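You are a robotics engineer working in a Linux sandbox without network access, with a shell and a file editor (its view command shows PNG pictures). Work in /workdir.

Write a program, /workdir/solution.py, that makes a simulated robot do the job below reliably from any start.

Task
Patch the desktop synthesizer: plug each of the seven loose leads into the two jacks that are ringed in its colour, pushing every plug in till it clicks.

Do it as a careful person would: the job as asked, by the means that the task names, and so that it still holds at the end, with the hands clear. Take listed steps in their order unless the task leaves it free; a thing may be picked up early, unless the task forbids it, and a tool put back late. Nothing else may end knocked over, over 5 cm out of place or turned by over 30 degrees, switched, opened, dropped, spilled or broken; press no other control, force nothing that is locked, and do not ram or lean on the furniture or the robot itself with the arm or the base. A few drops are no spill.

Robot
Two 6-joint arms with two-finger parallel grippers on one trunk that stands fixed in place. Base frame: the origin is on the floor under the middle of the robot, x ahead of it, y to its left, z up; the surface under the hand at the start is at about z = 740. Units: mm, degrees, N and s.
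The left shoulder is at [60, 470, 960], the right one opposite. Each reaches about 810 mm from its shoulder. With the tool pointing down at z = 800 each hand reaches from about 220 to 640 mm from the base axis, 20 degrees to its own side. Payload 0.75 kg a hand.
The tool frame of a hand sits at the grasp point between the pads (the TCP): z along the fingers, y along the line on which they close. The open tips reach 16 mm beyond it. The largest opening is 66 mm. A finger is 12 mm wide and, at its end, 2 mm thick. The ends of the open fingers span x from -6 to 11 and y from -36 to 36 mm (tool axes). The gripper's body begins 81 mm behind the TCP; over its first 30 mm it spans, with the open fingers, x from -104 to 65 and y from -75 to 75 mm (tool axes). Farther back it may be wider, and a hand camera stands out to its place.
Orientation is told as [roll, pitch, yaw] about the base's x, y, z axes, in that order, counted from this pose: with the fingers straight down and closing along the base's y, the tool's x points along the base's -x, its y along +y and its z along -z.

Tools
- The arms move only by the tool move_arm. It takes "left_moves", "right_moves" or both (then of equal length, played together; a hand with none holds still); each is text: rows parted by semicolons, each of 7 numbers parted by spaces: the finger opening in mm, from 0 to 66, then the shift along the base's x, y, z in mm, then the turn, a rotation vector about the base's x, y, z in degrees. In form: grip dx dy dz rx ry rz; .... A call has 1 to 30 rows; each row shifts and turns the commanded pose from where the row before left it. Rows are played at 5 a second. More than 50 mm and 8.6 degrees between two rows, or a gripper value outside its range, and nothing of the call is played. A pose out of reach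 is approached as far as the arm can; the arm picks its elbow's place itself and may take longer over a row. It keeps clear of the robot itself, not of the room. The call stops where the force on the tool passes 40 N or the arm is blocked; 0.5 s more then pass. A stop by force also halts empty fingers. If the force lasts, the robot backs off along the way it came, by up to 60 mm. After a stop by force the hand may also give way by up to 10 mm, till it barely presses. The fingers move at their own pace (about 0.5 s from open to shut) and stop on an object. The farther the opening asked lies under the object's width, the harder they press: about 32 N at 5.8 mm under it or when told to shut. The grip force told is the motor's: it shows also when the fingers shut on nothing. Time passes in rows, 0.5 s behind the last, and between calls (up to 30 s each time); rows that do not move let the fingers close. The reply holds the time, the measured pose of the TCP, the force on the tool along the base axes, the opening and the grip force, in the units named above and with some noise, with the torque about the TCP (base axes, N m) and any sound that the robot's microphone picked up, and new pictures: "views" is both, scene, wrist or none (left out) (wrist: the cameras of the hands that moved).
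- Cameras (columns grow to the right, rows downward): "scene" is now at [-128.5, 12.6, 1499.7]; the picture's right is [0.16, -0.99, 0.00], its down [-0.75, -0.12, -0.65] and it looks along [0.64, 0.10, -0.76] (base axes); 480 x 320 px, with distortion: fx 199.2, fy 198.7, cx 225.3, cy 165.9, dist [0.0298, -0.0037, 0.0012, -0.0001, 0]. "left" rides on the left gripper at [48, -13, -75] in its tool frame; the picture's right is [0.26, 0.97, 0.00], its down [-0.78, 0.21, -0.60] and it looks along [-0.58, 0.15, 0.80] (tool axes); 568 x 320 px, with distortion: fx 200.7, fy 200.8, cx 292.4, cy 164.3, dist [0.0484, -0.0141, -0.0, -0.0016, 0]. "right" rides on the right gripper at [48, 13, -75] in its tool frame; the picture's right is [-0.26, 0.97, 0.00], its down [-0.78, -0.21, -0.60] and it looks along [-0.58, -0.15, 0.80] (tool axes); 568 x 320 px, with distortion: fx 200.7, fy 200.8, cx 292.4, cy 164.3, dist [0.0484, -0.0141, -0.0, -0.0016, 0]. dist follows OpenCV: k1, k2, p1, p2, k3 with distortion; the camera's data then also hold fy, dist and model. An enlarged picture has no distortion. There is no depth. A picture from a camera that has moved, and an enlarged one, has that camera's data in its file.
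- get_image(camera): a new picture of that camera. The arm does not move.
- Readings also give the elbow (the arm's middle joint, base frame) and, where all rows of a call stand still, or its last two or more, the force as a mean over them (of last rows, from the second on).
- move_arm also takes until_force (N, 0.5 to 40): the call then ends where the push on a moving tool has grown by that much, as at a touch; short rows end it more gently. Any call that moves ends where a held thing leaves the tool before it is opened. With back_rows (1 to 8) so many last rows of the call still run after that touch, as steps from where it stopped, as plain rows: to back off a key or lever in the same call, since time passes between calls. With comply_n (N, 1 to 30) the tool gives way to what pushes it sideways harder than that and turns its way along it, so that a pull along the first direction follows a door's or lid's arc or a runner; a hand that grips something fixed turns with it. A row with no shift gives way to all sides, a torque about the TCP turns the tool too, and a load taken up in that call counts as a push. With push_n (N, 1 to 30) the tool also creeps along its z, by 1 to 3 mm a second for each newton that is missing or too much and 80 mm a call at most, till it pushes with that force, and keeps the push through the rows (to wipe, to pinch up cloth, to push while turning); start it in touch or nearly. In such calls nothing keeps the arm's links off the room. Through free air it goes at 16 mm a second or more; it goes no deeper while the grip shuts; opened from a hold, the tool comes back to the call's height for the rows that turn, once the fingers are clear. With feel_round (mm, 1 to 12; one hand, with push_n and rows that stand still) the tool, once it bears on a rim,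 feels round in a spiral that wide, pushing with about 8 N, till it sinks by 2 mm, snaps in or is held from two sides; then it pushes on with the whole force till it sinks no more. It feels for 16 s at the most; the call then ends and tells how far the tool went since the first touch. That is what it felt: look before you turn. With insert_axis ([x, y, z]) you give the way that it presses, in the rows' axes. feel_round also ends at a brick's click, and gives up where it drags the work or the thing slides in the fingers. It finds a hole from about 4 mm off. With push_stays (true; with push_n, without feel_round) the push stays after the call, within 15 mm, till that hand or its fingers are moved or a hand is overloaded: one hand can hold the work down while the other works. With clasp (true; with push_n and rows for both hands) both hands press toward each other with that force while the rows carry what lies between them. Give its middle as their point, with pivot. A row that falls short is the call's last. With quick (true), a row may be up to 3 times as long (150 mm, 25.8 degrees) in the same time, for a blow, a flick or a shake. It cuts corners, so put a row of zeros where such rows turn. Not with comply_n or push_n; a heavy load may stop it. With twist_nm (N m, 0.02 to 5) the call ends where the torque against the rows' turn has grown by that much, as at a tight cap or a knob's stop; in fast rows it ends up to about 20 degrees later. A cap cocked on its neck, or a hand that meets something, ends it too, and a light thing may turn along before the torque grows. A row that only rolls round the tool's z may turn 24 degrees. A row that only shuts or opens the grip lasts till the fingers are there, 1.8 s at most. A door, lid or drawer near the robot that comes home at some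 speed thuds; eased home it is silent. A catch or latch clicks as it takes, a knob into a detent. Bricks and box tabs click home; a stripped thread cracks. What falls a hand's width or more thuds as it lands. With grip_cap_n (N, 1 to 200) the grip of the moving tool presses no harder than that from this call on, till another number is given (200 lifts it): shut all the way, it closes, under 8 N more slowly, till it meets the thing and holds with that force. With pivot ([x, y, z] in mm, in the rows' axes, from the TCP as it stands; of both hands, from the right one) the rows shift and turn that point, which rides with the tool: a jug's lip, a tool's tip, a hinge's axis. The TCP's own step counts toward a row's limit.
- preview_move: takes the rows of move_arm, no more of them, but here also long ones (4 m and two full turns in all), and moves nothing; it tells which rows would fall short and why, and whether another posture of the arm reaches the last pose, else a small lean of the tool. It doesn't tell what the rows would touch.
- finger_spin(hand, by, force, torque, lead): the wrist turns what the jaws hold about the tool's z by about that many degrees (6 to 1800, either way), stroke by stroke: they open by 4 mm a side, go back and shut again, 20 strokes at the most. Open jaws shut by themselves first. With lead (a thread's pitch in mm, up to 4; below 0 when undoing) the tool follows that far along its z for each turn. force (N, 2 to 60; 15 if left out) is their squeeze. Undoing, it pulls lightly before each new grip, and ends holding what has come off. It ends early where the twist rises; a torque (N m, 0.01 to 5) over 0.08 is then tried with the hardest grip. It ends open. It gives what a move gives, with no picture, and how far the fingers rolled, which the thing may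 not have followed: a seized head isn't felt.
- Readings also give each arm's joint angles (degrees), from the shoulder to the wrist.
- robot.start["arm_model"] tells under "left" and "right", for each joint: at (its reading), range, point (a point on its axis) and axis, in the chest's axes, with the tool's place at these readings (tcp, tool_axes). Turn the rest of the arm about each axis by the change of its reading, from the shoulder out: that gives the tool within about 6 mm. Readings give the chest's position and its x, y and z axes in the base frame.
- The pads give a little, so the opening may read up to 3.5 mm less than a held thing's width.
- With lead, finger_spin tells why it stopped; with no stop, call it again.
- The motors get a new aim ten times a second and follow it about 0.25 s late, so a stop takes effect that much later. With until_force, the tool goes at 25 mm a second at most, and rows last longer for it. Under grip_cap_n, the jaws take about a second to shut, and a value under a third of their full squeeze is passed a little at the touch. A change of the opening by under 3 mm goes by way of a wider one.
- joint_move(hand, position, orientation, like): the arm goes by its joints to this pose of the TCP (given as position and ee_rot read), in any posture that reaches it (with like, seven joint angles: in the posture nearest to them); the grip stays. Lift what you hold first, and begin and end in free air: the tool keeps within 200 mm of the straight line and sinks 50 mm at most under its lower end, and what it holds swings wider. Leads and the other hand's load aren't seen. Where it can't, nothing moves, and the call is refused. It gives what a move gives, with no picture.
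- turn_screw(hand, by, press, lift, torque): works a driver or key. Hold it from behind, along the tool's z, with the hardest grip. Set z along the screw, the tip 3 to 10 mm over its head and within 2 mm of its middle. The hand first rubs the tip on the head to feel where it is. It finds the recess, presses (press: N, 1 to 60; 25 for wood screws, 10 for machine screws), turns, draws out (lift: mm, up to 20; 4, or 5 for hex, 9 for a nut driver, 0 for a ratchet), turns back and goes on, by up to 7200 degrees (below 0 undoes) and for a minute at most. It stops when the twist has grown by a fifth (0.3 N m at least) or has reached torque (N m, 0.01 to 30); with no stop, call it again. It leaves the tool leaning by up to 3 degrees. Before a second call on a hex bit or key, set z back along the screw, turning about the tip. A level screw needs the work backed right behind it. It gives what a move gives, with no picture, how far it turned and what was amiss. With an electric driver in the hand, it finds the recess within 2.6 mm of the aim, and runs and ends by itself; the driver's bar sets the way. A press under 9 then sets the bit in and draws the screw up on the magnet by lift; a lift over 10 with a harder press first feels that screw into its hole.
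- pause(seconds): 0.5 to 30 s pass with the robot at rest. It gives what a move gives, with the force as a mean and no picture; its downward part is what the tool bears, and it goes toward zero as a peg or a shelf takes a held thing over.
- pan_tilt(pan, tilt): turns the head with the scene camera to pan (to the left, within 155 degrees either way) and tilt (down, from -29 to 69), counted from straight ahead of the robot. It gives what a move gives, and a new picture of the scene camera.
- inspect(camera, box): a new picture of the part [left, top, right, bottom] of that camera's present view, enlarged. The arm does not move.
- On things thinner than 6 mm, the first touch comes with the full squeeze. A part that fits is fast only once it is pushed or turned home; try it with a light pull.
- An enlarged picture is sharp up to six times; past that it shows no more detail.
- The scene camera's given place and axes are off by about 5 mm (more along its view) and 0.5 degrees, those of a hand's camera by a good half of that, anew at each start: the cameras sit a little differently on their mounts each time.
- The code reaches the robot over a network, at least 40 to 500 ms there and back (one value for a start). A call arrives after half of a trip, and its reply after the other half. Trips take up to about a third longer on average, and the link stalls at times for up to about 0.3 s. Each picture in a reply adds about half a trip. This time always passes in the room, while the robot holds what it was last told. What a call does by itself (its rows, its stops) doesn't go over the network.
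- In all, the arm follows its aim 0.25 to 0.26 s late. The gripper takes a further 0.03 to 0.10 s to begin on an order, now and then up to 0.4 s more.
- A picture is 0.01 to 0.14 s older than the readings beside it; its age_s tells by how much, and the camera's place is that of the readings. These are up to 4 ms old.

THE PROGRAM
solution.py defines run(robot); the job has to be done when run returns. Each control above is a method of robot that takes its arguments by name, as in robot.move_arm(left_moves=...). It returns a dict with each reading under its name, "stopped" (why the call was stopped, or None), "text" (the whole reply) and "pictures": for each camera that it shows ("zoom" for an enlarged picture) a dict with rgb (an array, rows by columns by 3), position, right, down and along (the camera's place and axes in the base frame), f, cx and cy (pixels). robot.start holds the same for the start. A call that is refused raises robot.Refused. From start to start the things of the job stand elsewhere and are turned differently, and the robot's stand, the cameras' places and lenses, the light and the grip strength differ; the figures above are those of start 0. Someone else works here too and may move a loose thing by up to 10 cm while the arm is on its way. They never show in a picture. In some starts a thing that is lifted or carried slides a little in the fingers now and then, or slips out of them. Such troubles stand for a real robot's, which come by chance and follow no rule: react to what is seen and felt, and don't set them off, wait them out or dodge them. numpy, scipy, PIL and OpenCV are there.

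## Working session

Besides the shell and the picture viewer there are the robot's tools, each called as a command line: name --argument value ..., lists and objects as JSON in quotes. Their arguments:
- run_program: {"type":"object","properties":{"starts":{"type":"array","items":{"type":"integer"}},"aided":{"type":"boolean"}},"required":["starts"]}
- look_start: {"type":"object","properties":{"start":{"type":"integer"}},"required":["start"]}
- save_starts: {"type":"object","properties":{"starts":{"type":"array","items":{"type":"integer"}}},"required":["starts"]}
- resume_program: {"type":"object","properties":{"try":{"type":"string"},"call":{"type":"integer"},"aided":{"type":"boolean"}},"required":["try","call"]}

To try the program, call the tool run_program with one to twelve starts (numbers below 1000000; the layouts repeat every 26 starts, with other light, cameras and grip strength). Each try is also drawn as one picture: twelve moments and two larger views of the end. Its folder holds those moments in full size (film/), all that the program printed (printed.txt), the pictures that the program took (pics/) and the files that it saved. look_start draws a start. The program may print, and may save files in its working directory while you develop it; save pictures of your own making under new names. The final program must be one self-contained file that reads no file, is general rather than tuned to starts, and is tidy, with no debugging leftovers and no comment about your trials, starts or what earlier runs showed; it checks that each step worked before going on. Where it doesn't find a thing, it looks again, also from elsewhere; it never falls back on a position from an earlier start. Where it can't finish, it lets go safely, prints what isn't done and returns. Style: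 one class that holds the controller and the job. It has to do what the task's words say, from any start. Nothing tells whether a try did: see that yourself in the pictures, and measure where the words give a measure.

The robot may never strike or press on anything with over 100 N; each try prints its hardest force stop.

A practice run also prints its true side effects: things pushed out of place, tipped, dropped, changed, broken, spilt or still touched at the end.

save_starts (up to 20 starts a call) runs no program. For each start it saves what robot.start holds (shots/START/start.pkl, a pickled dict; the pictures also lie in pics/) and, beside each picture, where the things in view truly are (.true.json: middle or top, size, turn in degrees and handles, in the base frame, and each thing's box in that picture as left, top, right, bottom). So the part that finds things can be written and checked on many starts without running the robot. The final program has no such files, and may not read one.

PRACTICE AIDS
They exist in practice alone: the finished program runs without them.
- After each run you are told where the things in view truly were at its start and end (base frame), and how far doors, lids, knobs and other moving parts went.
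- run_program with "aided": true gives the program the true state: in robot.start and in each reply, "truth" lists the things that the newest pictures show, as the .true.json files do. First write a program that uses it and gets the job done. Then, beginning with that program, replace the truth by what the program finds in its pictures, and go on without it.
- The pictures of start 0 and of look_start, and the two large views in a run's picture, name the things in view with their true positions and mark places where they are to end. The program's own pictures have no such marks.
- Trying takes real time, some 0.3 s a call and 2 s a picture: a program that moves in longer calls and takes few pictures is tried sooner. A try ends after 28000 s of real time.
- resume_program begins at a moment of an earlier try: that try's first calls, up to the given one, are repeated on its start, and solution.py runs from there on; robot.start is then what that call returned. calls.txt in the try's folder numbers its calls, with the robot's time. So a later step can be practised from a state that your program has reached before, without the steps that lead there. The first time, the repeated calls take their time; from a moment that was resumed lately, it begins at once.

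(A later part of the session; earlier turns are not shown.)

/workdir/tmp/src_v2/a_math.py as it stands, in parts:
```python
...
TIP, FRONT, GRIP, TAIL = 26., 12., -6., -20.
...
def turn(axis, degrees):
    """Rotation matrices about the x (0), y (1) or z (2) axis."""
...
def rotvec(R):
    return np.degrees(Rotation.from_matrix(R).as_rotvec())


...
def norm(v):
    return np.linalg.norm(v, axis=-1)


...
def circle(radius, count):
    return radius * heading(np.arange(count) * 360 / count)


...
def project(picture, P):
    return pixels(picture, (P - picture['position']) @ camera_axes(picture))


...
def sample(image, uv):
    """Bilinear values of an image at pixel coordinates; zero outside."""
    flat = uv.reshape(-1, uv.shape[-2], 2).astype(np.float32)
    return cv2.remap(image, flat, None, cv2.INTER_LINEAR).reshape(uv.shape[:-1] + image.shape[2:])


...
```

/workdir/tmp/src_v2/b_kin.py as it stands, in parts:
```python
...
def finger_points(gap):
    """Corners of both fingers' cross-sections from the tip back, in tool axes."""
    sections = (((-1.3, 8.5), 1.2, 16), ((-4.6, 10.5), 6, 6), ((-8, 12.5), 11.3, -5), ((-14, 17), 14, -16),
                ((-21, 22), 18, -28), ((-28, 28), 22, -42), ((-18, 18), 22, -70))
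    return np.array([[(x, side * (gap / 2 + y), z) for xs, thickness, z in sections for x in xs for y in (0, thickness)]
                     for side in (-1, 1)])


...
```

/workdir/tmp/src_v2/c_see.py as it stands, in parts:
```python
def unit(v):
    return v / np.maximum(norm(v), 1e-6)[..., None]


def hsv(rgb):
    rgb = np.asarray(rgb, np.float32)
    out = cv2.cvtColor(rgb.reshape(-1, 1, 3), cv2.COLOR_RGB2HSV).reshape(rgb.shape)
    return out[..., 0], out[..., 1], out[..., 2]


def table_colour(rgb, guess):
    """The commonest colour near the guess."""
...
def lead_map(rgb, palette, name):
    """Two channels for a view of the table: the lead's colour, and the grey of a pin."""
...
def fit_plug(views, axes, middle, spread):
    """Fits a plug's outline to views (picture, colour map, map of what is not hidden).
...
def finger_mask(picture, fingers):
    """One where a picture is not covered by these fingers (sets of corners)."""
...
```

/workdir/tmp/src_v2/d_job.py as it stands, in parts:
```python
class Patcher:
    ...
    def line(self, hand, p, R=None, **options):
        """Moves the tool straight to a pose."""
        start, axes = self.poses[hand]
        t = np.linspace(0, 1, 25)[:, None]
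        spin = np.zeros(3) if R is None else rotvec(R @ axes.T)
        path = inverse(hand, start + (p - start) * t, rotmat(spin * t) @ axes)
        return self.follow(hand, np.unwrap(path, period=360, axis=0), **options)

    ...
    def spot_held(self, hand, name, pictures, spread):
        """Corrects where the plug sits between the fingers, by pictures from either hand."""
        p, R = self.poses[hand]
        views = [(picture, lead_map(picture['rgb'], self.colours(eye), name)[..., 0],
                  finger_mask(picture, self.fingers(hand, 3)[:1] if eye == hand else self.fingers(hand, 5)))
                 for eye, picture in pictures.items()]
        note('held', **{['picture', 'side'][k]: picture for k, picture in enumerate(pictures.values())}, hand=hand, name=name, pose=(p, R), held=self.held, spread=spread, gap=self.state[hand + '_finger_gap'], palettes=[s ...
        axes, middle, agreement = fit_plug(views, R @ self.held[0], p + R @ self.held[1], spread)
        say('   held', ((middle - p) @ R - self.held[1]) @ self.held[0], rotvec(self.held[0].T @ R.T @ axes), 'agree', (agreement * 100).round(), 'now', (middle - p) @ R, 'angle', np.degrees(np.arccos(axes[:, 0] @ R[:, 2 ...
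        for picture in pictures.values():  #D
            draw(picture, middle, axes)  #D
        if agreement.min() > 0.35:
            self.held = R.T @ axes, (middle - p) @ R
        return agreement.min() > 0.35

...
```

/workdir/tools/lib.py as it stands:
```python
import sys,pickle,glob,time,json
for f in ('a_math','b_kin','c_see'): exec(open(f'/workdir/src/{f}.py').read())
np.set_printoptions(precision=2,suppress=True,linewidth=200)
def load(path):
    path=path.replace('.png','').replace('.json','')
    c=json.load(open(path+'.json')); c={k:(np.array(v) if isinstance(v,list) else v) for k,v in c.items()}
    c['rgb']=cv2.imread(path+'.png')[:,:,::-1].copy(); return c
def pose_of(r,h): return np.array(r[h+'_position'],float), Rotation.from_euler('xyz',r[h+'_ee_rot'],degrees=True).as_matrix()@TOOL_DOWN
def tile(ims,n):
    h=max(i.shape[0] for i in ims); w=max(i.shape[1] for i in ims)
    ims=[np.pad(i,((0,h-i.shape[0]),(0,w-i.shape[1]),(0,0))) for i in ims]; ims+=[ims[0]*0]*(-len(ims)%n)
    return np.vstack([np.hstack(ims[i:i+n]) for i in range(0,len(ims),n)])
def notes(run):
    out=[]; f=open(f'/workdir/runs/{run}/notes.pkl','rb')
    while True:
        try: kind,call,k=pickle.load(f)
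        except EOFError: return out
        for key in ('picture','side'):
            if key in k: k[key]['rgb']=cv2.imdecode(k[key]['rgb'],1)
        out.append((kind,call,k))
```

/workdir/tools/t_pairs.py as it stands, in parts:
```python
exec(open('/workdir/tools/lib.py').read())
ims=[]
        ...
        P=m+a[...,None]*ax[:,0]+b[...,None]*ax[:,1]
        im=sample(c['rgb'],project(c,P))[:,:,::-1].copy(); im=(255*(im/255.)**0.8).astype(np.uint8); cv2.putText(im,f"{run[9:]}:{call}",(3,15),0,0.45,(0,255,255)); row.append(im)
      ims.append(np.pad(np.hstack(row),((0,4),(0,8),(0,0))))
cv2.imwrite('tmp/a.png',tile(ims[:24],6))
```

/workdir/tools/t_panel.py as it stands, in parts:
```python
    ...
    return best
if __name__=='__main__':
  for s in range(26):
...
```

```bash
cd /workdir && cat > tools/t_gauge.py <<'E'
exec(open('/workdir/tools/lib.py').read())
X=np.array([1.,0,0])
HEXAGON = circle(5.77, 6)[:, [2, 0, 1]]
PIN=[(a,1.75) for a in np.arange(17,23.1,1)]
CONE=(23.5,0.85)
def plug_edges(eye):
    following = np.roll(HEXAGON, -1, 0)
    facing = (HEXAGON + following) @ eye > 50
    rows = []
    for k, (corner, other) in enumerate(zip(HEXAGON, following)):
        if facing[k] or facing[k - 1]:
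            rows += [(*corner + a * X, *X, 0) for a in np.arange(-10, 11.5, 1.5)]
        if facing[k] != (eye[0] > FRONT):
            rows += [(*corner + t * (other - corner) + FRONT * X, *unit(other - corner), 0) for t in np.linspace(0.12, 0.88, 7)]
    side = unit(np.cross(X, eye))
    for s in (-1,1):
        rows += [(*a*X+s*r*side,*X,1) for a,r in PIN]
    toward=unit(eye*[0,1,1])*np.sign(TIP-eye[0])
    rows += [(*TIP*X+CONE[1]*(np.cos(t)*toward+np.sin(t)*side),*side,2) for t in np.linspace(-0.5,0.5,7)]
    return np.split(np.array(rows), [3, 6], 1)

def gauge(picture, shown, grey, start, prior, spread, dbg=None):
    rgb=cv2.GaussianBlur(picture['rgb'].astype(np.float32),(0,0),0.6)
    def moved(x): return prior[0]@turn(2,x[4])@turn(1,x[3])@turn(0,x[5]), prior[1]+prior[0]@x[:3]
    x=np.r_[start,0.]
    for reach in (1.0,0.6,0.4):
        axes,middle=moved(x); points,dirs,kind=plug_edges((picture['position']-middle)@axes); kind=kind[:,0]
        uv=project(picture,middle+points@axes.T); tang=unit(project(picture,middle+(points+0.1*dirs)@axes.T)-uv); nor=tang[:,::-1]*[1,-1]
        out=np.sign(((uv-project(picture,middle+np.minimum(points[:,:1],np.where(kind==0,9,24)[:,None])*axes[:,0]))*nor).sum(1)); nor=nor*out[:,None]
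        scale=picture['f']/norm(middle-picture['position'])
        steps=np.linspace(-1,1,41)*(reach+0.4)*scale
        G=uv[:,None]+steps[:,None]*nor[:,None]
        prof=sum(sample(rgb,G+t*tang[:,None]) for t in (-1,0,1))/3
        g=norm(np.diff(prof,axis=1))/(steps[1]-steps[0])
        gp=-np.diff(sum(sample(grey,G+t*tang[:,None]) for t in (-1,0,1))/3,axis=1)/(steps[1]-steps[0])*100
        g=np.where(kind[:,None]>0,gp,g).astype(np.float32)
        g=cv2.GaussianBlur(g,(9,1),1.5)
        mid=(steps[1:]+steps[:-1])/2
        m=(g*(abs(mid)<reach*scale)).argmax(1); peak=g[np.arange(len(g)),m]
        w=np.clip(g-0.6*peak[:,None],0,None)*(abs(mid-mid[m][:,None])<0.4*scale)
        off=(w@mid)/np.maximum(w.sum(1),1e-9)
        ok=(peak>2.5)&(sample(shown,uv[None])[0]>0.9)&(abs(mid[m])<reach*scale*0.95)
        seen=uv+off[:,None]*nor
        def res(x):
            a,mm=moved(x); r=((project(picture,mm+points@a.T)-seen)*nor).sum(1)/scale+x[6]*(kind==0)*0
            return np.r_[r[ok]/0.12, x[:6]/spread, x[6]/0.05]
        fit=least_squares(res,x,loss='cauchy',f_scale=1.5,max_nfev=15); x=fit.x
    r=fit.fun[:-7]
    score=np.exp(-r**2/2).sum()-0.5*(fit.fun[-7:]**2).sum()
    return (*moved(x),x,score,seen[ok],r*0.12,kind[ok],points[ok])

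def near_fingers(k,sections):
    p,R=k['pose']; return p+finger_points(k['gap'])[:,:4*sections]@R.T
if __name__=='__main__':
  ims=[]; RES=[]
  for run in sys.argv[1:]:
    N=[n for n in notes(run) if n[0]=='held']
    for i,(kind,call,k) in enumerate(N):
      if 'side' in k or not(i+2<len(N) and 'side' in N[i+1][2]): continue
      p,R=k['pose']; c=k['picture']; held=k['held']; prior=(R@held[0],p+R@held[1])
      maps=lead_map(c['rgb'],k['palettes'][0],k['name']); F=near_fingers(k,3); near=F[[int(((c['position']-p)@R)[1]>0)]]
      t=time.time()
      ax,mid,ag=fit_plug([(c,maps[...,0],finger_mask(c,near))],*prior,(5,2,2,8,2))
      sat=hsv(cv2.GaussianBlur(c['rgb'].astype(np.float32),(0,0),0.6))[1]; grey=(1-sat/hsv(table_colour(c['rgb'],k['palettes'][0]['table']))[1]).astype(np.float32)
      rv=rotvec(prior[0].T@ax); d=(mid-prior[1])@prior[0]
      sh=finger_mask(c,near)
      t1=time.time()
      best=max((gauge(c,sh,grey,np.r_[d,rv[1]+dp,rv[2],roll],prior,np.array([5,2,2,12,3,60.])) for roll in (-20,-10,0,10,20,30) for dp in (-6,0,6)),key=lambda b:b[3])
      axes,middle,x,score,seen,r,kinds,pts=best; RES.append((r,kinds,pts))
      tipf=(middle+TIP*axes[:,0]-p)@R; sight=unit(tipf-(c['position']-p)@R)
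      later=[]
      for n in N[i+2:i+8]:
          if 'side' not in n[2]: break
          h=n[2]['held']; later.append([(h[1]+TIP*h[0][:,0]-tipf)@sight,np.degrees(np.arccos(h[0][2,0]))])
      later=np.array(later)
      print(run[9:],call,k['gap'],'x',x[:6].round(1),'score %.0f'%score,'rms %.2f'%np.median(abs(r)),'tip n',(kinds==2).sum(),'angle %.1f'%np.degrees(np.arccos(axes[:,0]@R[:,2])),'two-view',np.median(later,0).round(1),'sd',later.std(0).round(1),'%.2f %.2f'%(t1-t,time.time()-t1))
      u,v=project(c,middle+8*axes[:,0]).astype(int); z=2.0
      im=cv2.resize(cv2.getRectSubPix(c['rgb'],(130,220),(float(u),float(v))),None,fx=z,fy=z,interpolation=cv2.INTER_CUBIC)[:,:,::-1].copy()
      pts_,_,_=plug_edges((c['position']-middle)@axes)
      for col,U in (((0,0,255),seen),((255,255,0),project(c,middle+pts_@axes.T))):
        for q in U:
          q=((q-[u,v]+[64.5,109.5])+0.5)*z-0.5; cv2.circle(im,(int(q[0]*4),int(q[1]*4)),3,col,-1,cv2.LINE_AA,2)
      cv2.putText(im,f"{run[9:]}:{call}",(3,15),0,0.45,(0,255,255)); ims.append(im)
  cv2.imwrite('tmp/a.png',tile(ims[:21],7))
E
python3 tools/t_gauge.py 021_start0 021_start3 021_start5 021_start7
```

```text
0 24 9.2 x [-0.8 -0.1  1.   3.9 -0.2 29.3] score 51 rms 0.06 tip n 5 angle 51.1 two-view [ 3.1 54.2] sd [0. 0.] 0.06 0.43
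0 66 10.5 x [-0.4 -0.5  3.  12.9 -0.8 -3.9] score 65 rms 0.03 tip n 0 angle 47.1 two-view [-4.8 67.1] sd [ 6.1 10.4] 0.06 0.43
0 177 10.3 x [-3.3 -0.4  4.5 12.4  0.1  4.2] score 58 rms 0.02 tip n 0 angle 37.6 two-view [-6.1 65.4] sd [5.3 8.6] 0.06 0.45
0 240 10.5 x [ 0.4  0.2  2.3 12.4 -1.6 -2.8] score 62 rms 0.03 tip n 7 angle 37.7 two-view [ 4.  40.9] sd [2.2 1.2] 0.06 0.48
0 335 9.2 x [  4.   -0.2   1.3   3.   -2.3 -34. ] score 60 rms 0.04 tip n 0 angle 47.1 two-view [ 2.  53.5] sd [0.9 1.9] 0.07 0.47
3 30 10.6 x [-1.7  0.6  2.7  0.2  1.   2.2] score 58 rms 0.04 tip n 0 angle 49.8 two-view [ 2.8 55.2] sd [0.6 1.8] 0.07 0.47
3 219 9.1 x [-2.6  0.3  1.9  3.2 -0.7 33.2] score 54 rms 0.05 tip n 7 angle 46.8 two-view [ 1.4 51.9] sd [0.2 0.7] 0.07 0.47
3 324 10.6 x [-2.1  0.5  2.8  5.4  0.2  1.6] score 66 rms 0.04 tip n 6 angle 44.6 two-view [ 3.8 46. ] sd [0.9 1.4] 0.06 0.46
5 38 10.5 x [-2.2  0.4  2.  -0.1  1.  -1.1] score 63 rms 0.02 tip n 0 angle 50.1 two-view [ 5.2 49.3] sd [0.9 1.8] 0.06 0.49
5 125 10.5 x [-3.7  0.4  2.8 15.5  1.  -1.9] score 68 rms 0.04 tip n 7 angle 34.5 two-view [-0.1 50.3] sd [1.7 5.2] 0.06 0.50
5 189 10.5 x [-3.8  0.2  3.3 13.1  1.1 -2. ] score 67 rms 0.02 tip n 0 angle 36.9 two-view [ 4.5 33.6] sd [0.5 4.8] 0.07 0.51
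5 257 10.5 x [-2.8 -0.3  5.2 16.5 -0.  -4.6] score 69 rms 0.02 tip n 7 angle 33.5 two-view [ 1.5 45.1] sd [0.5 1.4] 0.07 0.49
5 310 10.5 x [-4.3  0.6  3.6  3.7 -0.2  6.6] score 58 rms 0.06 tip n 7 angle 46.3 two-view [-5.  63.1] sd [4.3 6.4] 0.07 0.53
7 24 10.5 x [-0.5 -0.5  3.5  0.   0.4  1.5] score 56 rms 0.04 tip n 0 angle 50.0 two-view [ 3.7 51.9] sd [5.4 8.7] 0.07 0.48
7 121 9.2 x [-2.4 -0.3  4.1 14.7  1.1 31.4] score 53 rms 0.04 tip n 7 angle 40.3 two-view [ 6.4 25.9] sd [ 1.5 11.5] 0.06 0.52
7 220 10.5 x [-2.7 -0.4  2.4 -0.1  0.1 -1.5] score 59 rms 0.03 tip n 0 angle 50.1 two-view [ 3.9 50.8] sd [1.1 2.9] 0.06 0.48
7 323 10.2 x [-0.4 -0.4  4.  11.3 -0.6  7.9] score 60 rms 0.04 tip n 4 angle 38.7 two-view [ 1.8 43.7] sd [0.3 1.7] 0.06 0.49
7 395 9.2 x [-4.5  0.  -2.8  4.7 -0.1 27.4] score 46 rms 0.07 tip n 7 angle 55.3 two-view [-0.6 59.5] sd [0.5 1.1] 0.06 0.44
```

View /workdir/tmp/a.png

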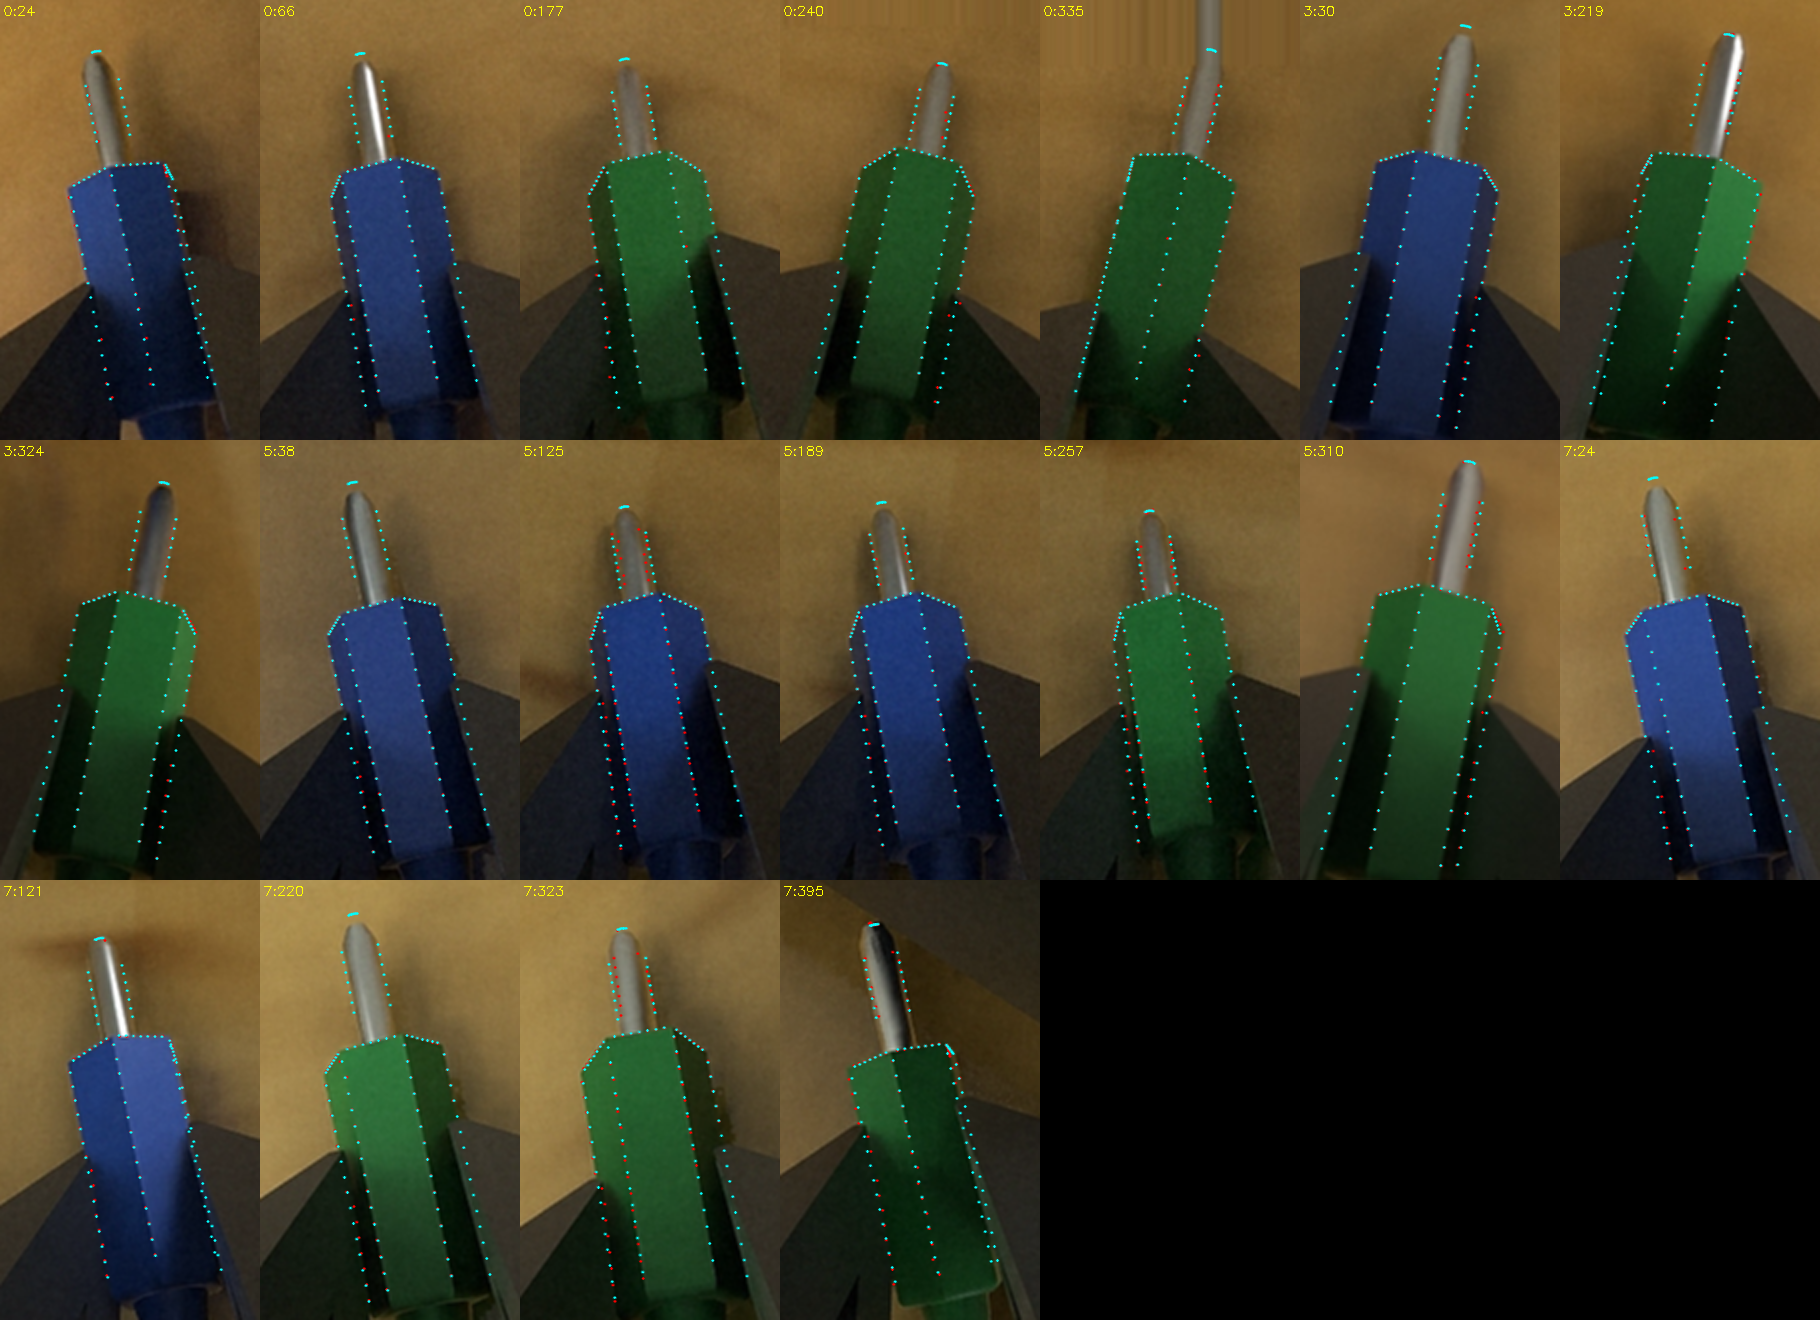

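```bash
cd /workdir && sed -i 's/circle(5.77, 6)/circle(6.0, 6)/; s/@ eye > 50/@ eye > 54/' tools/t_gauge.py && python3 tools/t_gauge.py 021_start0 021_start3 021_start5 021_start7
```

```text
0 24 9.2 x [  0.1   0.3  -2.3   3.8   0.9 -29.4] score 52 rms 0.04 tip n 7 angle 51.2 two-view [-0.3 54.2] sd [0. 0.] 0.06 0.44
0 66 10.5 x [ 0.4 -0.  -0.6 15.7 -0.4 -4. ] score 67 rms 0.04 tip n 7 angle 44.3 two-view [-9.6 67.1] sd [ 6.1 10.4] 0.06 0.45
0 177 10.3 x [-2.   0.1  1.  14.5  0.5  4.3] score 62 rms 0.03 tip n 7 angle 35.5 two-view [-10.7  65.4] sd [5.3 8.6] 0.06 0.45
0 240 10.5 x [ 2.  -0.3 -1.6 10.5 -1.  -2.9] score 65 rms 0.03 tip n 7 angle 39.5 two-view [ 0.5 40.9] sd [2.2 1.2] 0.07 0.45
0 335 9.2 x [ 5.7 -0.7 -2.2  3.1 -2.2 25.7] score 60 rms 0.04 tip n 0 angle 46.9 two-view [-2.1 53.5] sd [0.9 1.9] 0.06 0.44
3 30 10.6 x [-0.3  0.2 -0.9  1.7  0.5  2.1] score 65 rms 0.05 tip n 7 angle 48.3 two-view [-1.7 55.2] sd [0.6 1.8] 0.05 0.42
3 219 9.1 x [ -1.5  -0.1  -1.3   0.9  -0.5 -27.3] score 56 rms 0.05 tip n 7 angle 49.1 two-view [-1.1 51.9] sd [0.2 0.7] 0.06 0.44
3 324 10.6 x [-0.8  0.  -0.8  3.1  0.5  1.4] score 73 rms 0.03 tip n 7 angle 46.9 two-view [ 0.8 46. ] sd [0.9 1.4] 0.06 0.43
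5 38 10.5 x [-0.9  1.  -1.6  2.2  1.4 -1.3] score 67 rms 0.03 tip n 7 angle 47.8 two-view [ 0.4 49.3] sd [0.9 1.8] 0.06 0.44
5 125 10.5 x [-2.5  0.9 -0.8 16.1  1.1 -1.8] score 66 rms 0.03 tip n 7 angle 33.9 two-view [-4.1 50.3] sd [1.7 5.2] 0.06 0.44
5 189 10.5 x [-2.6  0.8 -0.3 13.4  1.2 -2.1] score 73 rms 0.02 tip n 6 angle 36.6 two-view [ 0.6 33.6] sd [0.5 4.8] 0.06 0.42
5 257 10.5 x [-1.6  0.3  1.1 14.5 -0.4 -4.8] score 75 rms 0.03 tip n 7 angle 35.5 two-view [-2.1 45.1] sd [0.5 1.4] 0.06 0.46
5 310 10.5 x [-2.8  0.1 -0.4  1.  -0.1  6.1] score 63 rms 0.06 tip n 7 angle 49.0 two-view [-8.1 63.1] sd [4.3 6.4] 0.07 0.49
7 24 10.5 x [ 0.9 -0.1  0.2  2.3  0.7  1.8] score 62 rms 0.03 tip n 7 angle 47.7 two-view [-0.8 51.9] sd [5.5 8.7] 0.06 0.46
7 121 9.2 x [-1.5  0.2  0.3 12.5  0.9 31.5] score 57 rms 0.03 tip n 7 angle 42.5 two-view [ 3.4 25.9] sd [ 1.5 11.5] 0.06 0.48
7 220 10.5 x [-1.4  0.  -1.1  2.3  0.6 -1.4] score 63 rms 0.05 tip n 7 angle 47.7 two-view [-0.8 50.8] sd [1.1 2.9] 0.06 0.47
7 323 10.2 x [ 0.9  0.   0.6 10.9 -0.6  8. ] score 65 rms 0.03 tip n 7 angle 39.1 two-view [-1.7 43.7] sd [0.3 1.7] 0.06 0.46
7 395 9.2 x [-4.1  0.3 -5.5  2.6 -0.2 27.2] score 49 rms 0.06 tip n 7 angle 57.4 two-view [-2.4 59.5] sd [0.5 1.1] 0.06 0.43
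```

View /workdir/tmp/a.png

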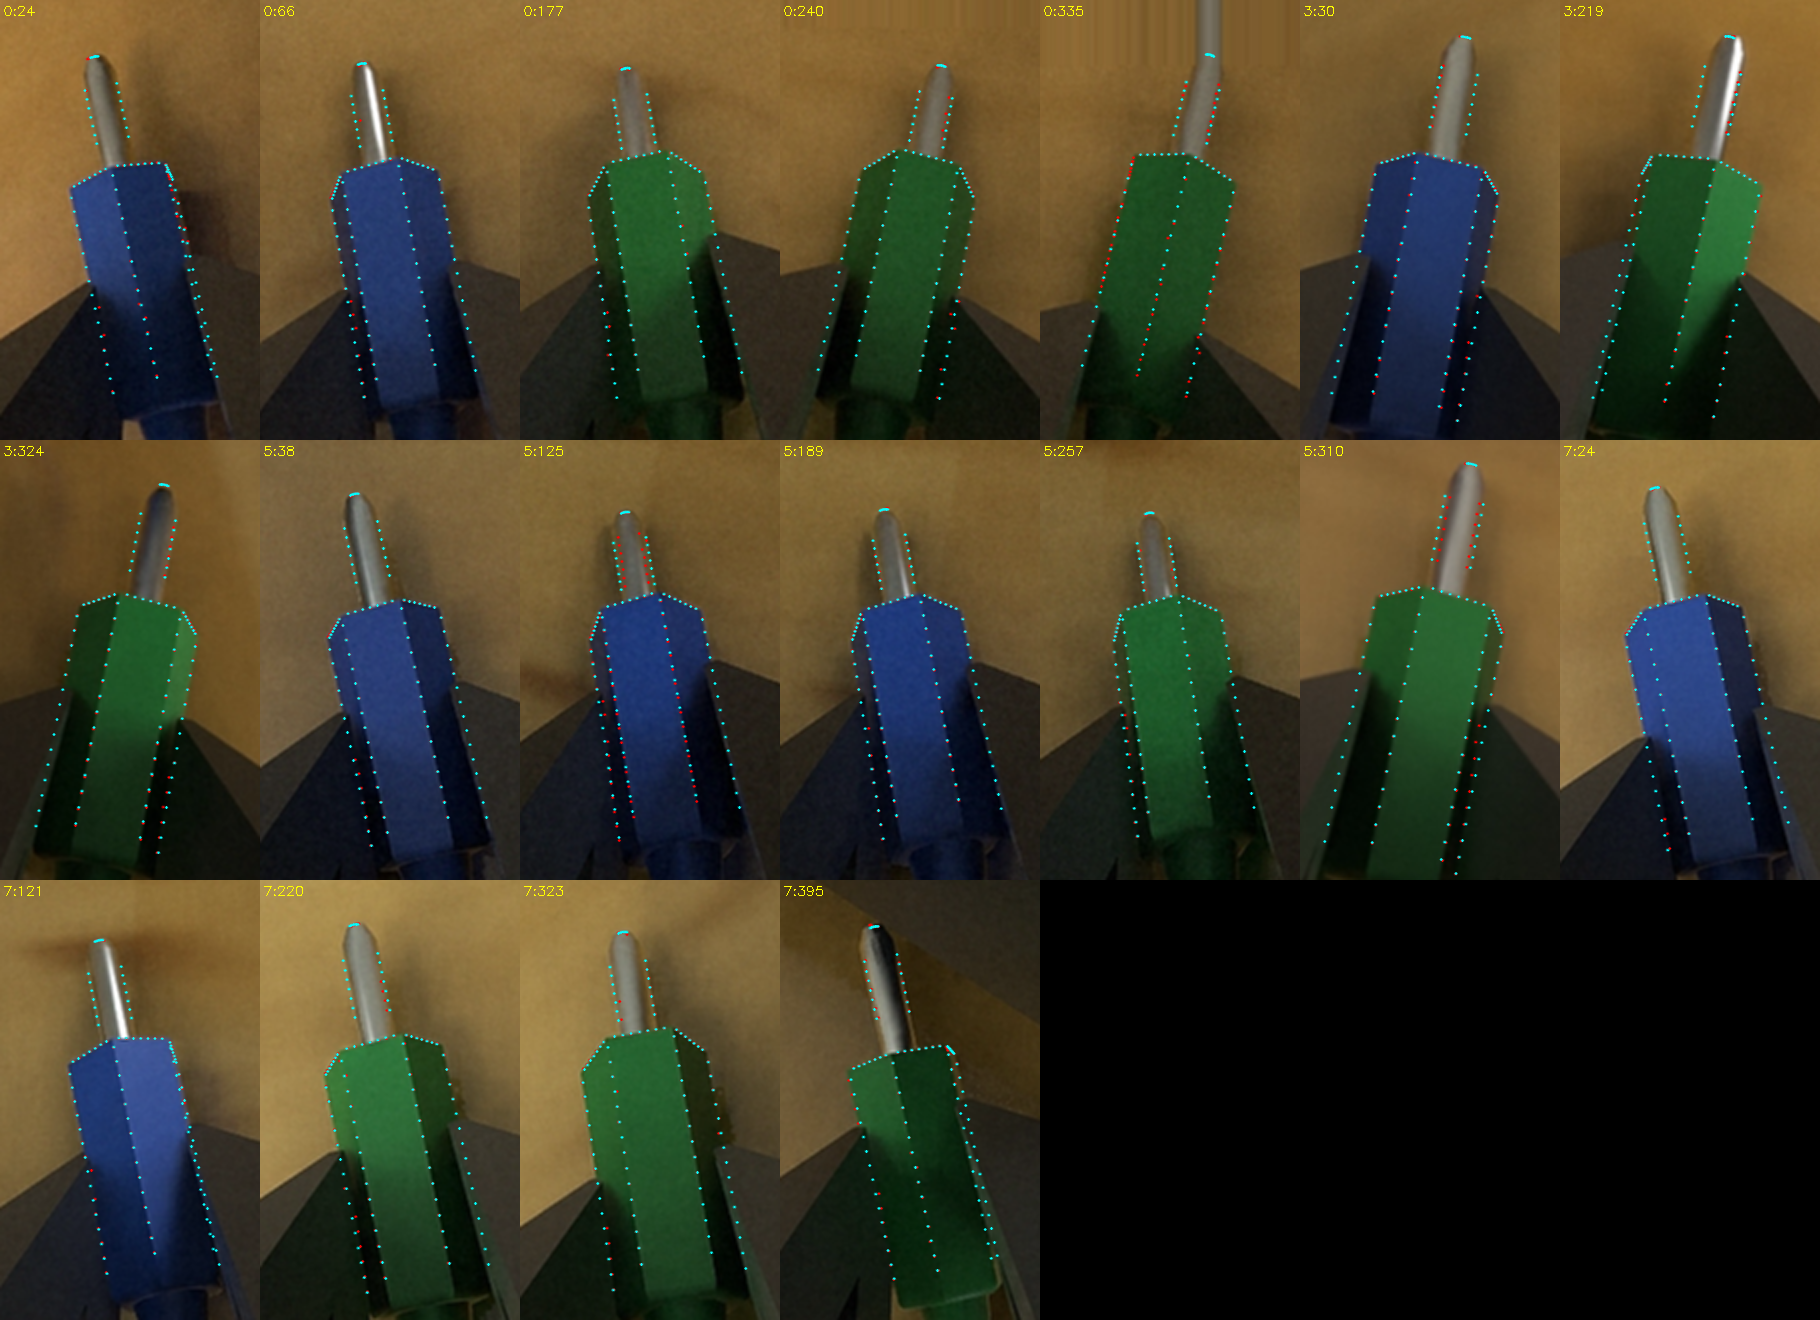

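```bash
cd /workdir && python3 - <<'E'
s=open('tools/t_gauge.py').read()
s=s.replace("""    side = unit(np.cross(X, eye))""","""        if facing[k]:
            rows += [(*corner + t * (other - corner) - REAR * X, *unit(other - corner), -1) for t in np.linspace(0.15, 0.85, 5)]
    side = unit(np.cross(X, eye))""").replace("CONE=(23.5,0.85)","CONE=(23.5,0.85); REAR=12.")
s=s.replace("np.minimum(points[:,:1],np.where(kind==0,9,24)[:,None])","np.clip(points[:,:1],-9,np.where(kind<=0,9,24)[:,None])")
s=s.replace("      u,v=project(c,middle+8","""      for n in N[i+1:i+5]:
          k2=n[2]
          if 'side' not in k2: break
          p2,R2=k2['pose']; c2=k2['side']; pr=(R2@R.T@axes,p2+R2@((middle-p)@R)); F2=near_fingers(k2,3)
          a2,m2,x2,sc2,*_=gauge(c2,finger_mask(c2,F2[[int(((c2['position']-p2)@R2)[1]>0)]]),np.zeros(c2['rgb'].shape[:2],np.float32),np.zeros(6),pr,np.array([3,1,2,6,2,6.]))
          dt=(m2+TIP*a2[:,0]-pr[1]-TIP*pr[0][:,0])@R2; sd=unit(np.cross(sight,[0,1,0]))
          print('       hover',n[1],x2[:6].round(1),'score %.0f'%sc2,'tip: depth %.1f across %.2f up %.2f'%(dt@sight,dt@np.cross(sd,sight),dt@sd))
      u,v=project(c,middle+8""")
s+="""
  r,kk,pt=[np.concatenate([x[j] for x in RES]) for j in range(3)]
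  for nm,sel in (('rear',kk==-1),('front',(kk==0)&(pt[:,0]>11.9)),('long',(kk==0)&(pt[:,0]<11.9)),('pin',kk==1),('tip',kk==2)): print(nm,sel.sum(),np.percentile(r[sel],(16,50,84)))
"""
open('tools/t_gauge.py','w').write(s)
E
python3 tools/t_gauge.py 021_start0 021_start3 021_start5 021_start7
```

```text
0 24 9.2 x [-0.   0.2 -2.   4.7  0.1 29.6] score 50 rms 0.07 tip n 5 angle 50.3 two-view [-0.3 54.2] sd [0. 0.] 0.06 0.50
       hover 32 [-0.4  0.4  1.3 -5.3  2.7  2. ] score 36 tip: depth -3.8 across -0.08 up -1.37
       hover 35 [-1.1  0.8  2.5 -1.9  1.2  1.5] score 40 tip: depth -3.8 across -0.02 up -0.69
0 66 10.5 x [ 0.2 -0.1 -0.4 13.  -0.8 -4.1] score 70 rms 0.04 tip n 3 angle 47.0 two-view [-8.2 67.1] sd [ 6.1 10.4] 0.06 0.46
       hover 74 [ -0.5  -0.4   1.6  -7.8   0.1 -13.3] score 45 tip: depth -4.7 across -0.59 up -2.03
       hover 77 [  0.1  -0.    0.4  -5.7   0.5 -12. ] score 43 tip: depth -2.4 across -0.67 up -1.49
       hover 85 [  1.5   0.9  -1.5 -20.1  -0.8  10.3] score 31 tip: depth -6.2 across -1.77 up -3.75
       hover 88 [  0.8   0.6  -0.7 -16.4  -0.3   4.1] score 28 tip: depth -5.6 across -1.60 up -3.20
0 177 10.3 x [-2.2  0.   1.5 14.4  0.6  4.2] score 66 rms 0.04 tip n 7 angle 35.6 two-view [-10.2  65.4] sd [5.3 8.6] 0.07 0.47
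       hover 185 [-0.2  0.   0.  -4.1 -0.7 -0.7] score 48 tip: depth -1.7 across 0.24 up -0.96
       hover 188 [ 0.4 -0.1 -0.9 -3.  -0.6 -1.7] score 47 tip: depth -0.2 across 0.34 up -0.52
       hover 191 [-0.7 -0.1 -0.3 -3.2 -0.6 -0.4] score 47 tip: depth -1.4 across 0.27 up -0.11
       hover 194 [ 1.5  0.3 -3.1 -3.8  3.6 12.1] score 25 tip: depth 2.1 across -1.82 up -0.22
0 240 10.5 x [ 1.8 -0.3 -1.2 10.4 -0.9 -3.2] score 68 rms 0.04 tip n 7 angle 39.6 two-view [ 1.  40.9] sd [2.2 1.2] 0.07 0.50
       hover 248 [ 0.1  0.2  0.4  0.4 -0.7  1.2] score 49 tip: depth -0.1 across 0.07 up -0.20
       hover 251 [-0.3  0.3  0.3 -5.5  0.3  2.2] score 54 tip: depth -2.5 across -0.28 up -1.49
       hover 257 [-0.2  0.3  0.4 -5.5  0.2  1.7] score 56 tip: depth -2.5 across -0.27 up -1.52
       hover 260 [ 0.2  0.3 -0.2 -2.4  0.6  1.2] score 51 tip: depth -0.6 across -0.58 up -0.67
0 335 9.2 x [ 5.9 -0.7 -2.2  6.7 -2.6 25.9] score 66 rms 0.05 tip n 7 angle 43.4 two-view [-3.4 53.5] sd [0.9 1.9] 0.07 0.50
       hover 343 [-1.9  2.2  2.6  0.7 -0.3  1.4] score 40 tip: depth -3.6 across -0.50 up -0.32
       hover 346 [ 0.8 -0.6 -1.3 -4.1  3.2 -0.3] score 45 tip: depth -0.3 across -0.46 up -1.08
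       hover 349 [-0.9  1.2  0.9 -0.1  1.1  3.1] score 37 tip: depth -1.9 across -0.90 up -0.36
       hover 355 [ 0.9 -0.2 -0.7  2.1  0.1  0.3] score 49 tip: depth 1.7 across -0.75 up 0.24
3 30 10.6 x [-1.3  0.7  1.6 -4.4  2.2  5. ] score 62 rms 0.05 tip n 0 angle 54.4 two-view [ 3.6 55.2] sd [0.6 1.8] 0.06 0.51
       hover 38 [ 0.1  0.1  0.5  0.7 -1.8  0.3] score 44 tip: depth 0.0 across 0.69 up -0.09
       hover 41 [-0.  -0.1  0.3  1.9 -2.6 -0.9] score 46 tip: depth 0.7 across 1.14 up 0.28
       hover 44 [ 0.2 -0.1  0.1 -0.3 -2.  -1. ] score 44 tip: depth 0.0 across 1.06 up -0.24
       hover 47 [ 0.2 -0.   0.5 -1.6 -1.8 -0.2] score 43 tip: depth -0.8 across 1.03 up -0.64
3 219 9.1 x [-1.8 -0.  -0.5  0.9 -0.9 32.6] score 56 rms 0.03 tip n 7 angle 49.1 two-view [-0.3 51.9] sd [0.2 0.7] 0.07 0.52
       hover 227 [-0.4  0.7  1.1 -3.6  2.4 -6.2] score 32 tip: depth -3.1 across 0.29 up -1.09
       hover 230 [-0.3  0.6  1.3 -4.9  4.4 -5.7] score 29 tip: depth -4.1 across 0.13 up -1.62
       hover 236 [-0.8  1.6  1.7 -2.5  1.7  1. ] score 32 tip: depth -3.7 across -0.10 up -1.02
       hover 239 [-1.1  1.8  2.4 -1.2  0.3 -2.8] score 30 tip: depth -3.6 across 0.37 up -0.68
3 324 10.6 x [-1.   0.1 -0.4  3.2  0.5  1.5] score 77 rms 0.03 tip n 7 angle 46.8 two-view [ 1.3 46. ] sd [0.9 1.4] 0.07 0.51
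       hover 332 [-0.3  0.2  0.9 -0.7 -1.   1.6] score 52 tip: depth -1.2 across 0.37 up -0.31
       hover 335 [-0.6  0.4  1.5 -1.7 -1.   1.7] score 48 tip: depth -2.3 across 0.38 up -0.61
       hover 338 [-0.6  0.3  1.4 -5.8  0.   1.5] score 47 tip: depth -3.9 across 0.16 up -1.43
       hover 344 [-0.6  0.3  1.3 -5.2 -0.   1.5] score 48 tip: depth -3.5 across 0.15 up -1.25
5 38 10.5 x [-1.5  0.7 -0.2 -0.7  1.  -1.9] score 63 rms 0.04 tip n 0 angle 50.7 two-view [ 3.1 49.3] sd [0.9 1.8] 0.06 0.51
       hover 46 [-0.4 -0.3  1.  -2.8 -1.2 -0.7] score 51 tip: depth -2.3 across 0.47 up -0.58
       hover 49 [-0.2 -0.2  0.5 -4.5 -1.6 -0.1] score 48 tip: depth -2.5 across 0.48 up -0.84
       hover 52 [-0.2 -0.2  0.5 -3.9 -1.5 -0.2] score 54 tip: depth -2.3 across 0.49 up -0.76
       hover 57 [-0.1 -0.1  0.4 -2.9 -1.3  0.6] score 50 tip: depth -1.7 across 0.39 up -0.61
5 125 10.5 x [-3.1  0.8  0.  10.9  0.3 -2.4] score 62 rms 0.04 tip n 0 angle 39.1 two-view [-1.3 50.3] sd [1.7 5.2] 0.06 0.53
       hover 133 [-0.  -0.1  0.6  0.7  0.2 -0.5] score 51 tip: depth -0.2 across -0.08 up -0.13
       hover 136 [-0.6 -0.3  1.2 -2.4 -0.6 -1.3] score 50 tip: depth -2.3 across 0.12 up -0.80
       hover 139 [ 0.2  0.1 -0.1 -5.1 -1.1 -0. ] score 47 tip: depth -1.8 across 0.06 up -1.35
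       hover 142 [-0.7 -0.2  1.2 -2.1 -0.6 -0.9] score 51 tip: depth -2.2 across 0.12 up -0.66
5 189 10.5 x [-3.   0.7  0.4 10.9  0.9 -2.5] score 72 rms 0.03 tip n 0 angle 39.1 two-view [ 2.3 33.6] sd [0.5 4.8] 0.06 0.51
       hover 197 [ 0.1 -0.   0.2 -1.  -0.5 -0.7] score 53 tip: depth -0.5 across 0.13 up -0.53
       hover 200 [ 0.  -0.   0.3  0.  -0.1 -0.8] score 62 tip: depth -0.3 across 0.06 up -0.23
       hover 203 [ 0.2  0.1  0.1  0.1 -0.2 -0.3] score 56 tip: depth 0.1 across 0.04 up -0.20
       hover 206 [ 0.1  0.1  0.3 -0.  -0.5 -0.2] score 58 tip: depth -0.2 across 0.11 up -0.26
5 257 10.5 x [-2.2  0.   2.7 14.3 -0.3 -5.4] score 75 rms 0.04 tip n 7 angle 35.7 two-view [-0.3 45.1] sd [0.5 1.4] 0.06 0.50
       hover 265 [-0.  -0.   0.4 -0.8  0.6 -0.6] score 59 tip: depth -0.5 across -0.35 up -0.45
       hover 268 [ 0.3  0.  -0.1 -2.1  0.  -0.8] score 54 tip: depth -0.5 across -0.20 up -0.76
       hover 271 [ 0.5  0.2 -0.3 -2.5  0.2 -0.5] score 52 tip: depth -0.3 across -0.39 up -0.86
       hover 274 [ 0.2  0.   0.1 -1.6  0.5 -0.9] score 56 tip: depth -0.4 across -0.38 up -0.61
5 310 10.5 x [-3.7  0.5  1.8  2.1  0.   7.7] score 67 rms 0.04 tip n 7 angle 47.9 two-view [-6.1 63.1] sd [4.3 6.4] 0.07 0.53
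       hover 318 [ 0.3 -0.1 -0.3 -4.3  0.1 -0.2] score 50 tip: depth -1.3 across 0.40 up -1.06
       hover 321 [ 0.3 -0.1 -0.4 -2.1 -0.6 -0.2] score 47 tip: depth -0.2 across 0.51 up -0.48
       hover 329 [ 1.8 -1.4 -3.3 -2.5 -3.1 -9.1] score 19 tip: depth 3.3 across 2.20 up -0.19
       hover 332 [ 0.5 -0.8 -1.1 -5.2 -1.8  0.6] score 22 tip: depth -0.5 across 1.87 up -0.90
7 24 10.5 x [ 0.5 -0.3  0.9  2.3  1.2  1. ] score 59 rms 0.05 tip n 4 angle 47.7 two-view [-0.  51.9] sd [5.5 8.7] 0.07 0.53
       hover 32 [-1.  -0.3  2.  -4.9 -0.9 -0.3] score 48 tip: depth -4.2 across 0.36 up -1.18
       hover 35 [-0.9 -0.2  1.6 -5.3 -0.9 -0. ] score 47 tip: depth -4.0 across 0.30 up -1.11
       hover 41 [-0.8 -0.2  1.7 -7.3 -0.7  0.2] score 47 tip: depth -4.9 across 0.14 up -1.62
       hover 44 [-0.7 -0.1  1.3 -5.6 -0.4  1.2] score 44 tip: depth -3.7 across -0.02 up -1.26
7 121 9.2 x [-1.8  0.   1.2 12.6  1.1 31.6] score 62 rms 0.05 tip n 7 angle 42.4 two-view [ 4.2 25.9] sd [ 1.5 11.5] 0.06 0.54
       hover 129 [-0.4  0.5  0.9 -4.4  1.8 -0.2] score 42 tip: depth -3.0 across 0.09 up -1.39
       hover 132 [-0.4  0.4  0.9 -4.7  1.9 -0.9] score 45 tip: depth -3.0 across 0.23 up -1.37
       hover 135 [-0.5  0.3  0.7 -4.4  1.6 -0.6] score 35 tip: depth -2.7 across 0.23 up -1.15
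       hover 138 [-0.3  0.3  0.7 -1.9  0.2 -0.9] score 38 tip: depth -1.5 across 0.31 up -0.64
7 220 10.5 x [-2.3 -0.5  1.2 -4.4 -0.9 -4.4] score 58 rms 0.07 tip n 0 angle 54.4 two-view [ 4.5 50.8] sd [1.1 2.9] 0.06 0.50
       hover 228 [-0.3  0.1  0.4  2.2  1.2  2. ] score 41 tip: depth 0.6 across -0.53 up 0.51
       hover 231 [-0.2  0.2 -0.6  0.1  0.   1.1] score 44 tip: depth 0.5 across -0.11 up 0.45
       hover 234 [-0.1 -0.6  2.2 -3.4  0.3 -2.6] score 43 tip: depth -3.6 across -0.20 up -1.34
       hover 237 [-0.2  0.2 -0.6 -1.   0.7  0.7] score 42 tip: depth 0.1 across -0.51 up 0.21
7 323 10.2 x [ 0.8  0.   0.6  8.2 -1.   8. ] score 64 rms 0.03 tip n 0 angle 41.8 two-view [-0.7 43.7] sd [0.3 1.7] 0.06 0.51
       hover 331 [-0.5  0.1  0.9 -3.   0.8  1.1] score 46 tip: depth -2.2 across -0.38 up -0.87
       hover 334 [-0.6  0.1  1.1 -1.5  0.7  1. ] score 51 tip: depth -1.9 across -0.35 up -0.55
       hover 339 [ 0.1  0.2  0.3 -3.4  1.   4.9] score 51 tip: depth -1.4 across -0.53 up -1.17
       hover 342 [-0.8  0.1  1.8 -4.1  1.5  4.1] score 46 tip: depth -3.5 across -0.62 up -1.40
7 395 9.2 x [ -4.9  -0.   -0.2   0.9   0.4 -19.7] score 48 rms 0.08 tip n 0 angle 59.1 two-view [ 3.6 59.5] sd [0.5 1.1] 0.06 0.50
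       hover 403 [  0.4  -0.2  -0.6  -0.6  -0.5 -14.1] score 27 tip: depth 0.2 across 0.49 up -0.31
       hover 406 [  0.6  -1.    0.9  -2.5  -1.3 -14.5] score 26 tip: depth -2.2 across 0.56 up -1.26
       hover 411 [ 0.4 -0.9  1.7 -0.9 -0.3  0.1] score 31 tip: depth -2.2 across 0.02 up -1.05
       hover 414 [ 0.3  0.7 -0.9 -2.3  0.   3.4] score 27 tip: depth 0.3 across -0.73 up -0.25
rear 123 [-0.21 -0.04  0.07]
front 372 [-0.07 -0.01  0.04]
long 769 [-0.05  0.01  0.08]
pin 129 [-0.01  0.1   0.32]
tip 68 [-0.03  0.03  0.13]
```

```bash
cd /workdir && cat > tools/t_gauge2.py <<'E'
import sys
src=open('/workdir/tools/t_gauge.py').read().split("if __name__")[0].replace("if facing[k]:\n","if False:\n")
exec(src)
ims=[]; prof=[]
for run in sys.argv[1:]:
    N=[n for n in notes(run) if n[0]=='held']
    for i,(kind,call,k) in enumerate(N):
      if 'side' in k or not(i+2<len(N) and 'side' in N[i+1][2]): continue
      p,R=k['pose']; c=k['picture']; held=k['held']; prior=(R@held[0],p+R@held[1])
      maps=lead_map(c['rgb'],k['palettes'][0],k['name']); F=near_fingers(k,3); near=F[[int(((c['position']-p)@R)[1]>0)]]
      ax,mid,ag=fit_plug([(c,maps[...,0],finger_mask(c,near))],*prior,(5,2,2,8,2))
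      sat=hsv(cv2.GaussianBlur(c['rgb'].astype(np.float32),(0,0),0.6))[1]; grey=(1-sat/hsv(table_colour(c['rgb'],k['palettes'][0]['table']))[1]).astype(np.float32)
      rv=rotvec(prior[0].T@ax); d=(mid-prior[1])@prior[0]; sh=finger_mask(c,near)
      axes,middle,*_=max((gauge(c,sh,grey,np.r_[d,rv[1]+dp,rv[2],roll],prior,np.array([5,2,2,12,3,60.])) for roll in (-20,-10,0,10,20,30) for dp in (-6,0,6)),key=lambda b:b[3])
      E=(c['position']-middle)@axes; fo=np.roll(HEXAGON,-1,0); j=((HEXAGON+fo)@E).argmax()
      a,b=np.meshgrid(np.arange(-18,-6,0.05),np.arange(-0.4,1.4,0.0083),indexing='ij')
      P=HEXAGON[j]+b[...,None]*(fo[j]-HEXAGON[j])+a[...,None]*X
      im=sample(c['rgb'],project(c,middle+P@axes.T))[:,:,::-1].copy(); im=(255*(im/255.)**0.55).astype(np.uint8)
      for t in (-12,-13,-14): cv2.line(im,(0,int((t+18)/0.05)),(20,int((t+18)/0.05)),(0,255,255))
      ims.append(im)
      s=unit(np.cross(X,E)); a,b=np.meshgrid(np.arange(19,28,0.04),np.arange(-4.3,4.3,0.04),indexing='ij')
      im=sample(c['rgb'],project(c,middle+(a[...,None]*X+b[...,None]*s)@axes.T))[:,:,::-1].copy(); 
      for t in (23,24,25,26): cv2.line(im,(0,int((t-19)/0.04)),(20,int((t-19)/0.04)),(0,255,255))
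      for t in (-1.75,0,1.75): cv2.line(im,(int((t+4.3)/0.04),0),(int((t+4.3)/0.04),20),(0,255,255))
      prof.append(im)
cv2.imwrite('tmp/a.png',tile(ims+prof,9))
E
python3 tools/t_gauge2.py 021_start0 021_start3 021_start5 021_start7
```

```text
(no output)
```

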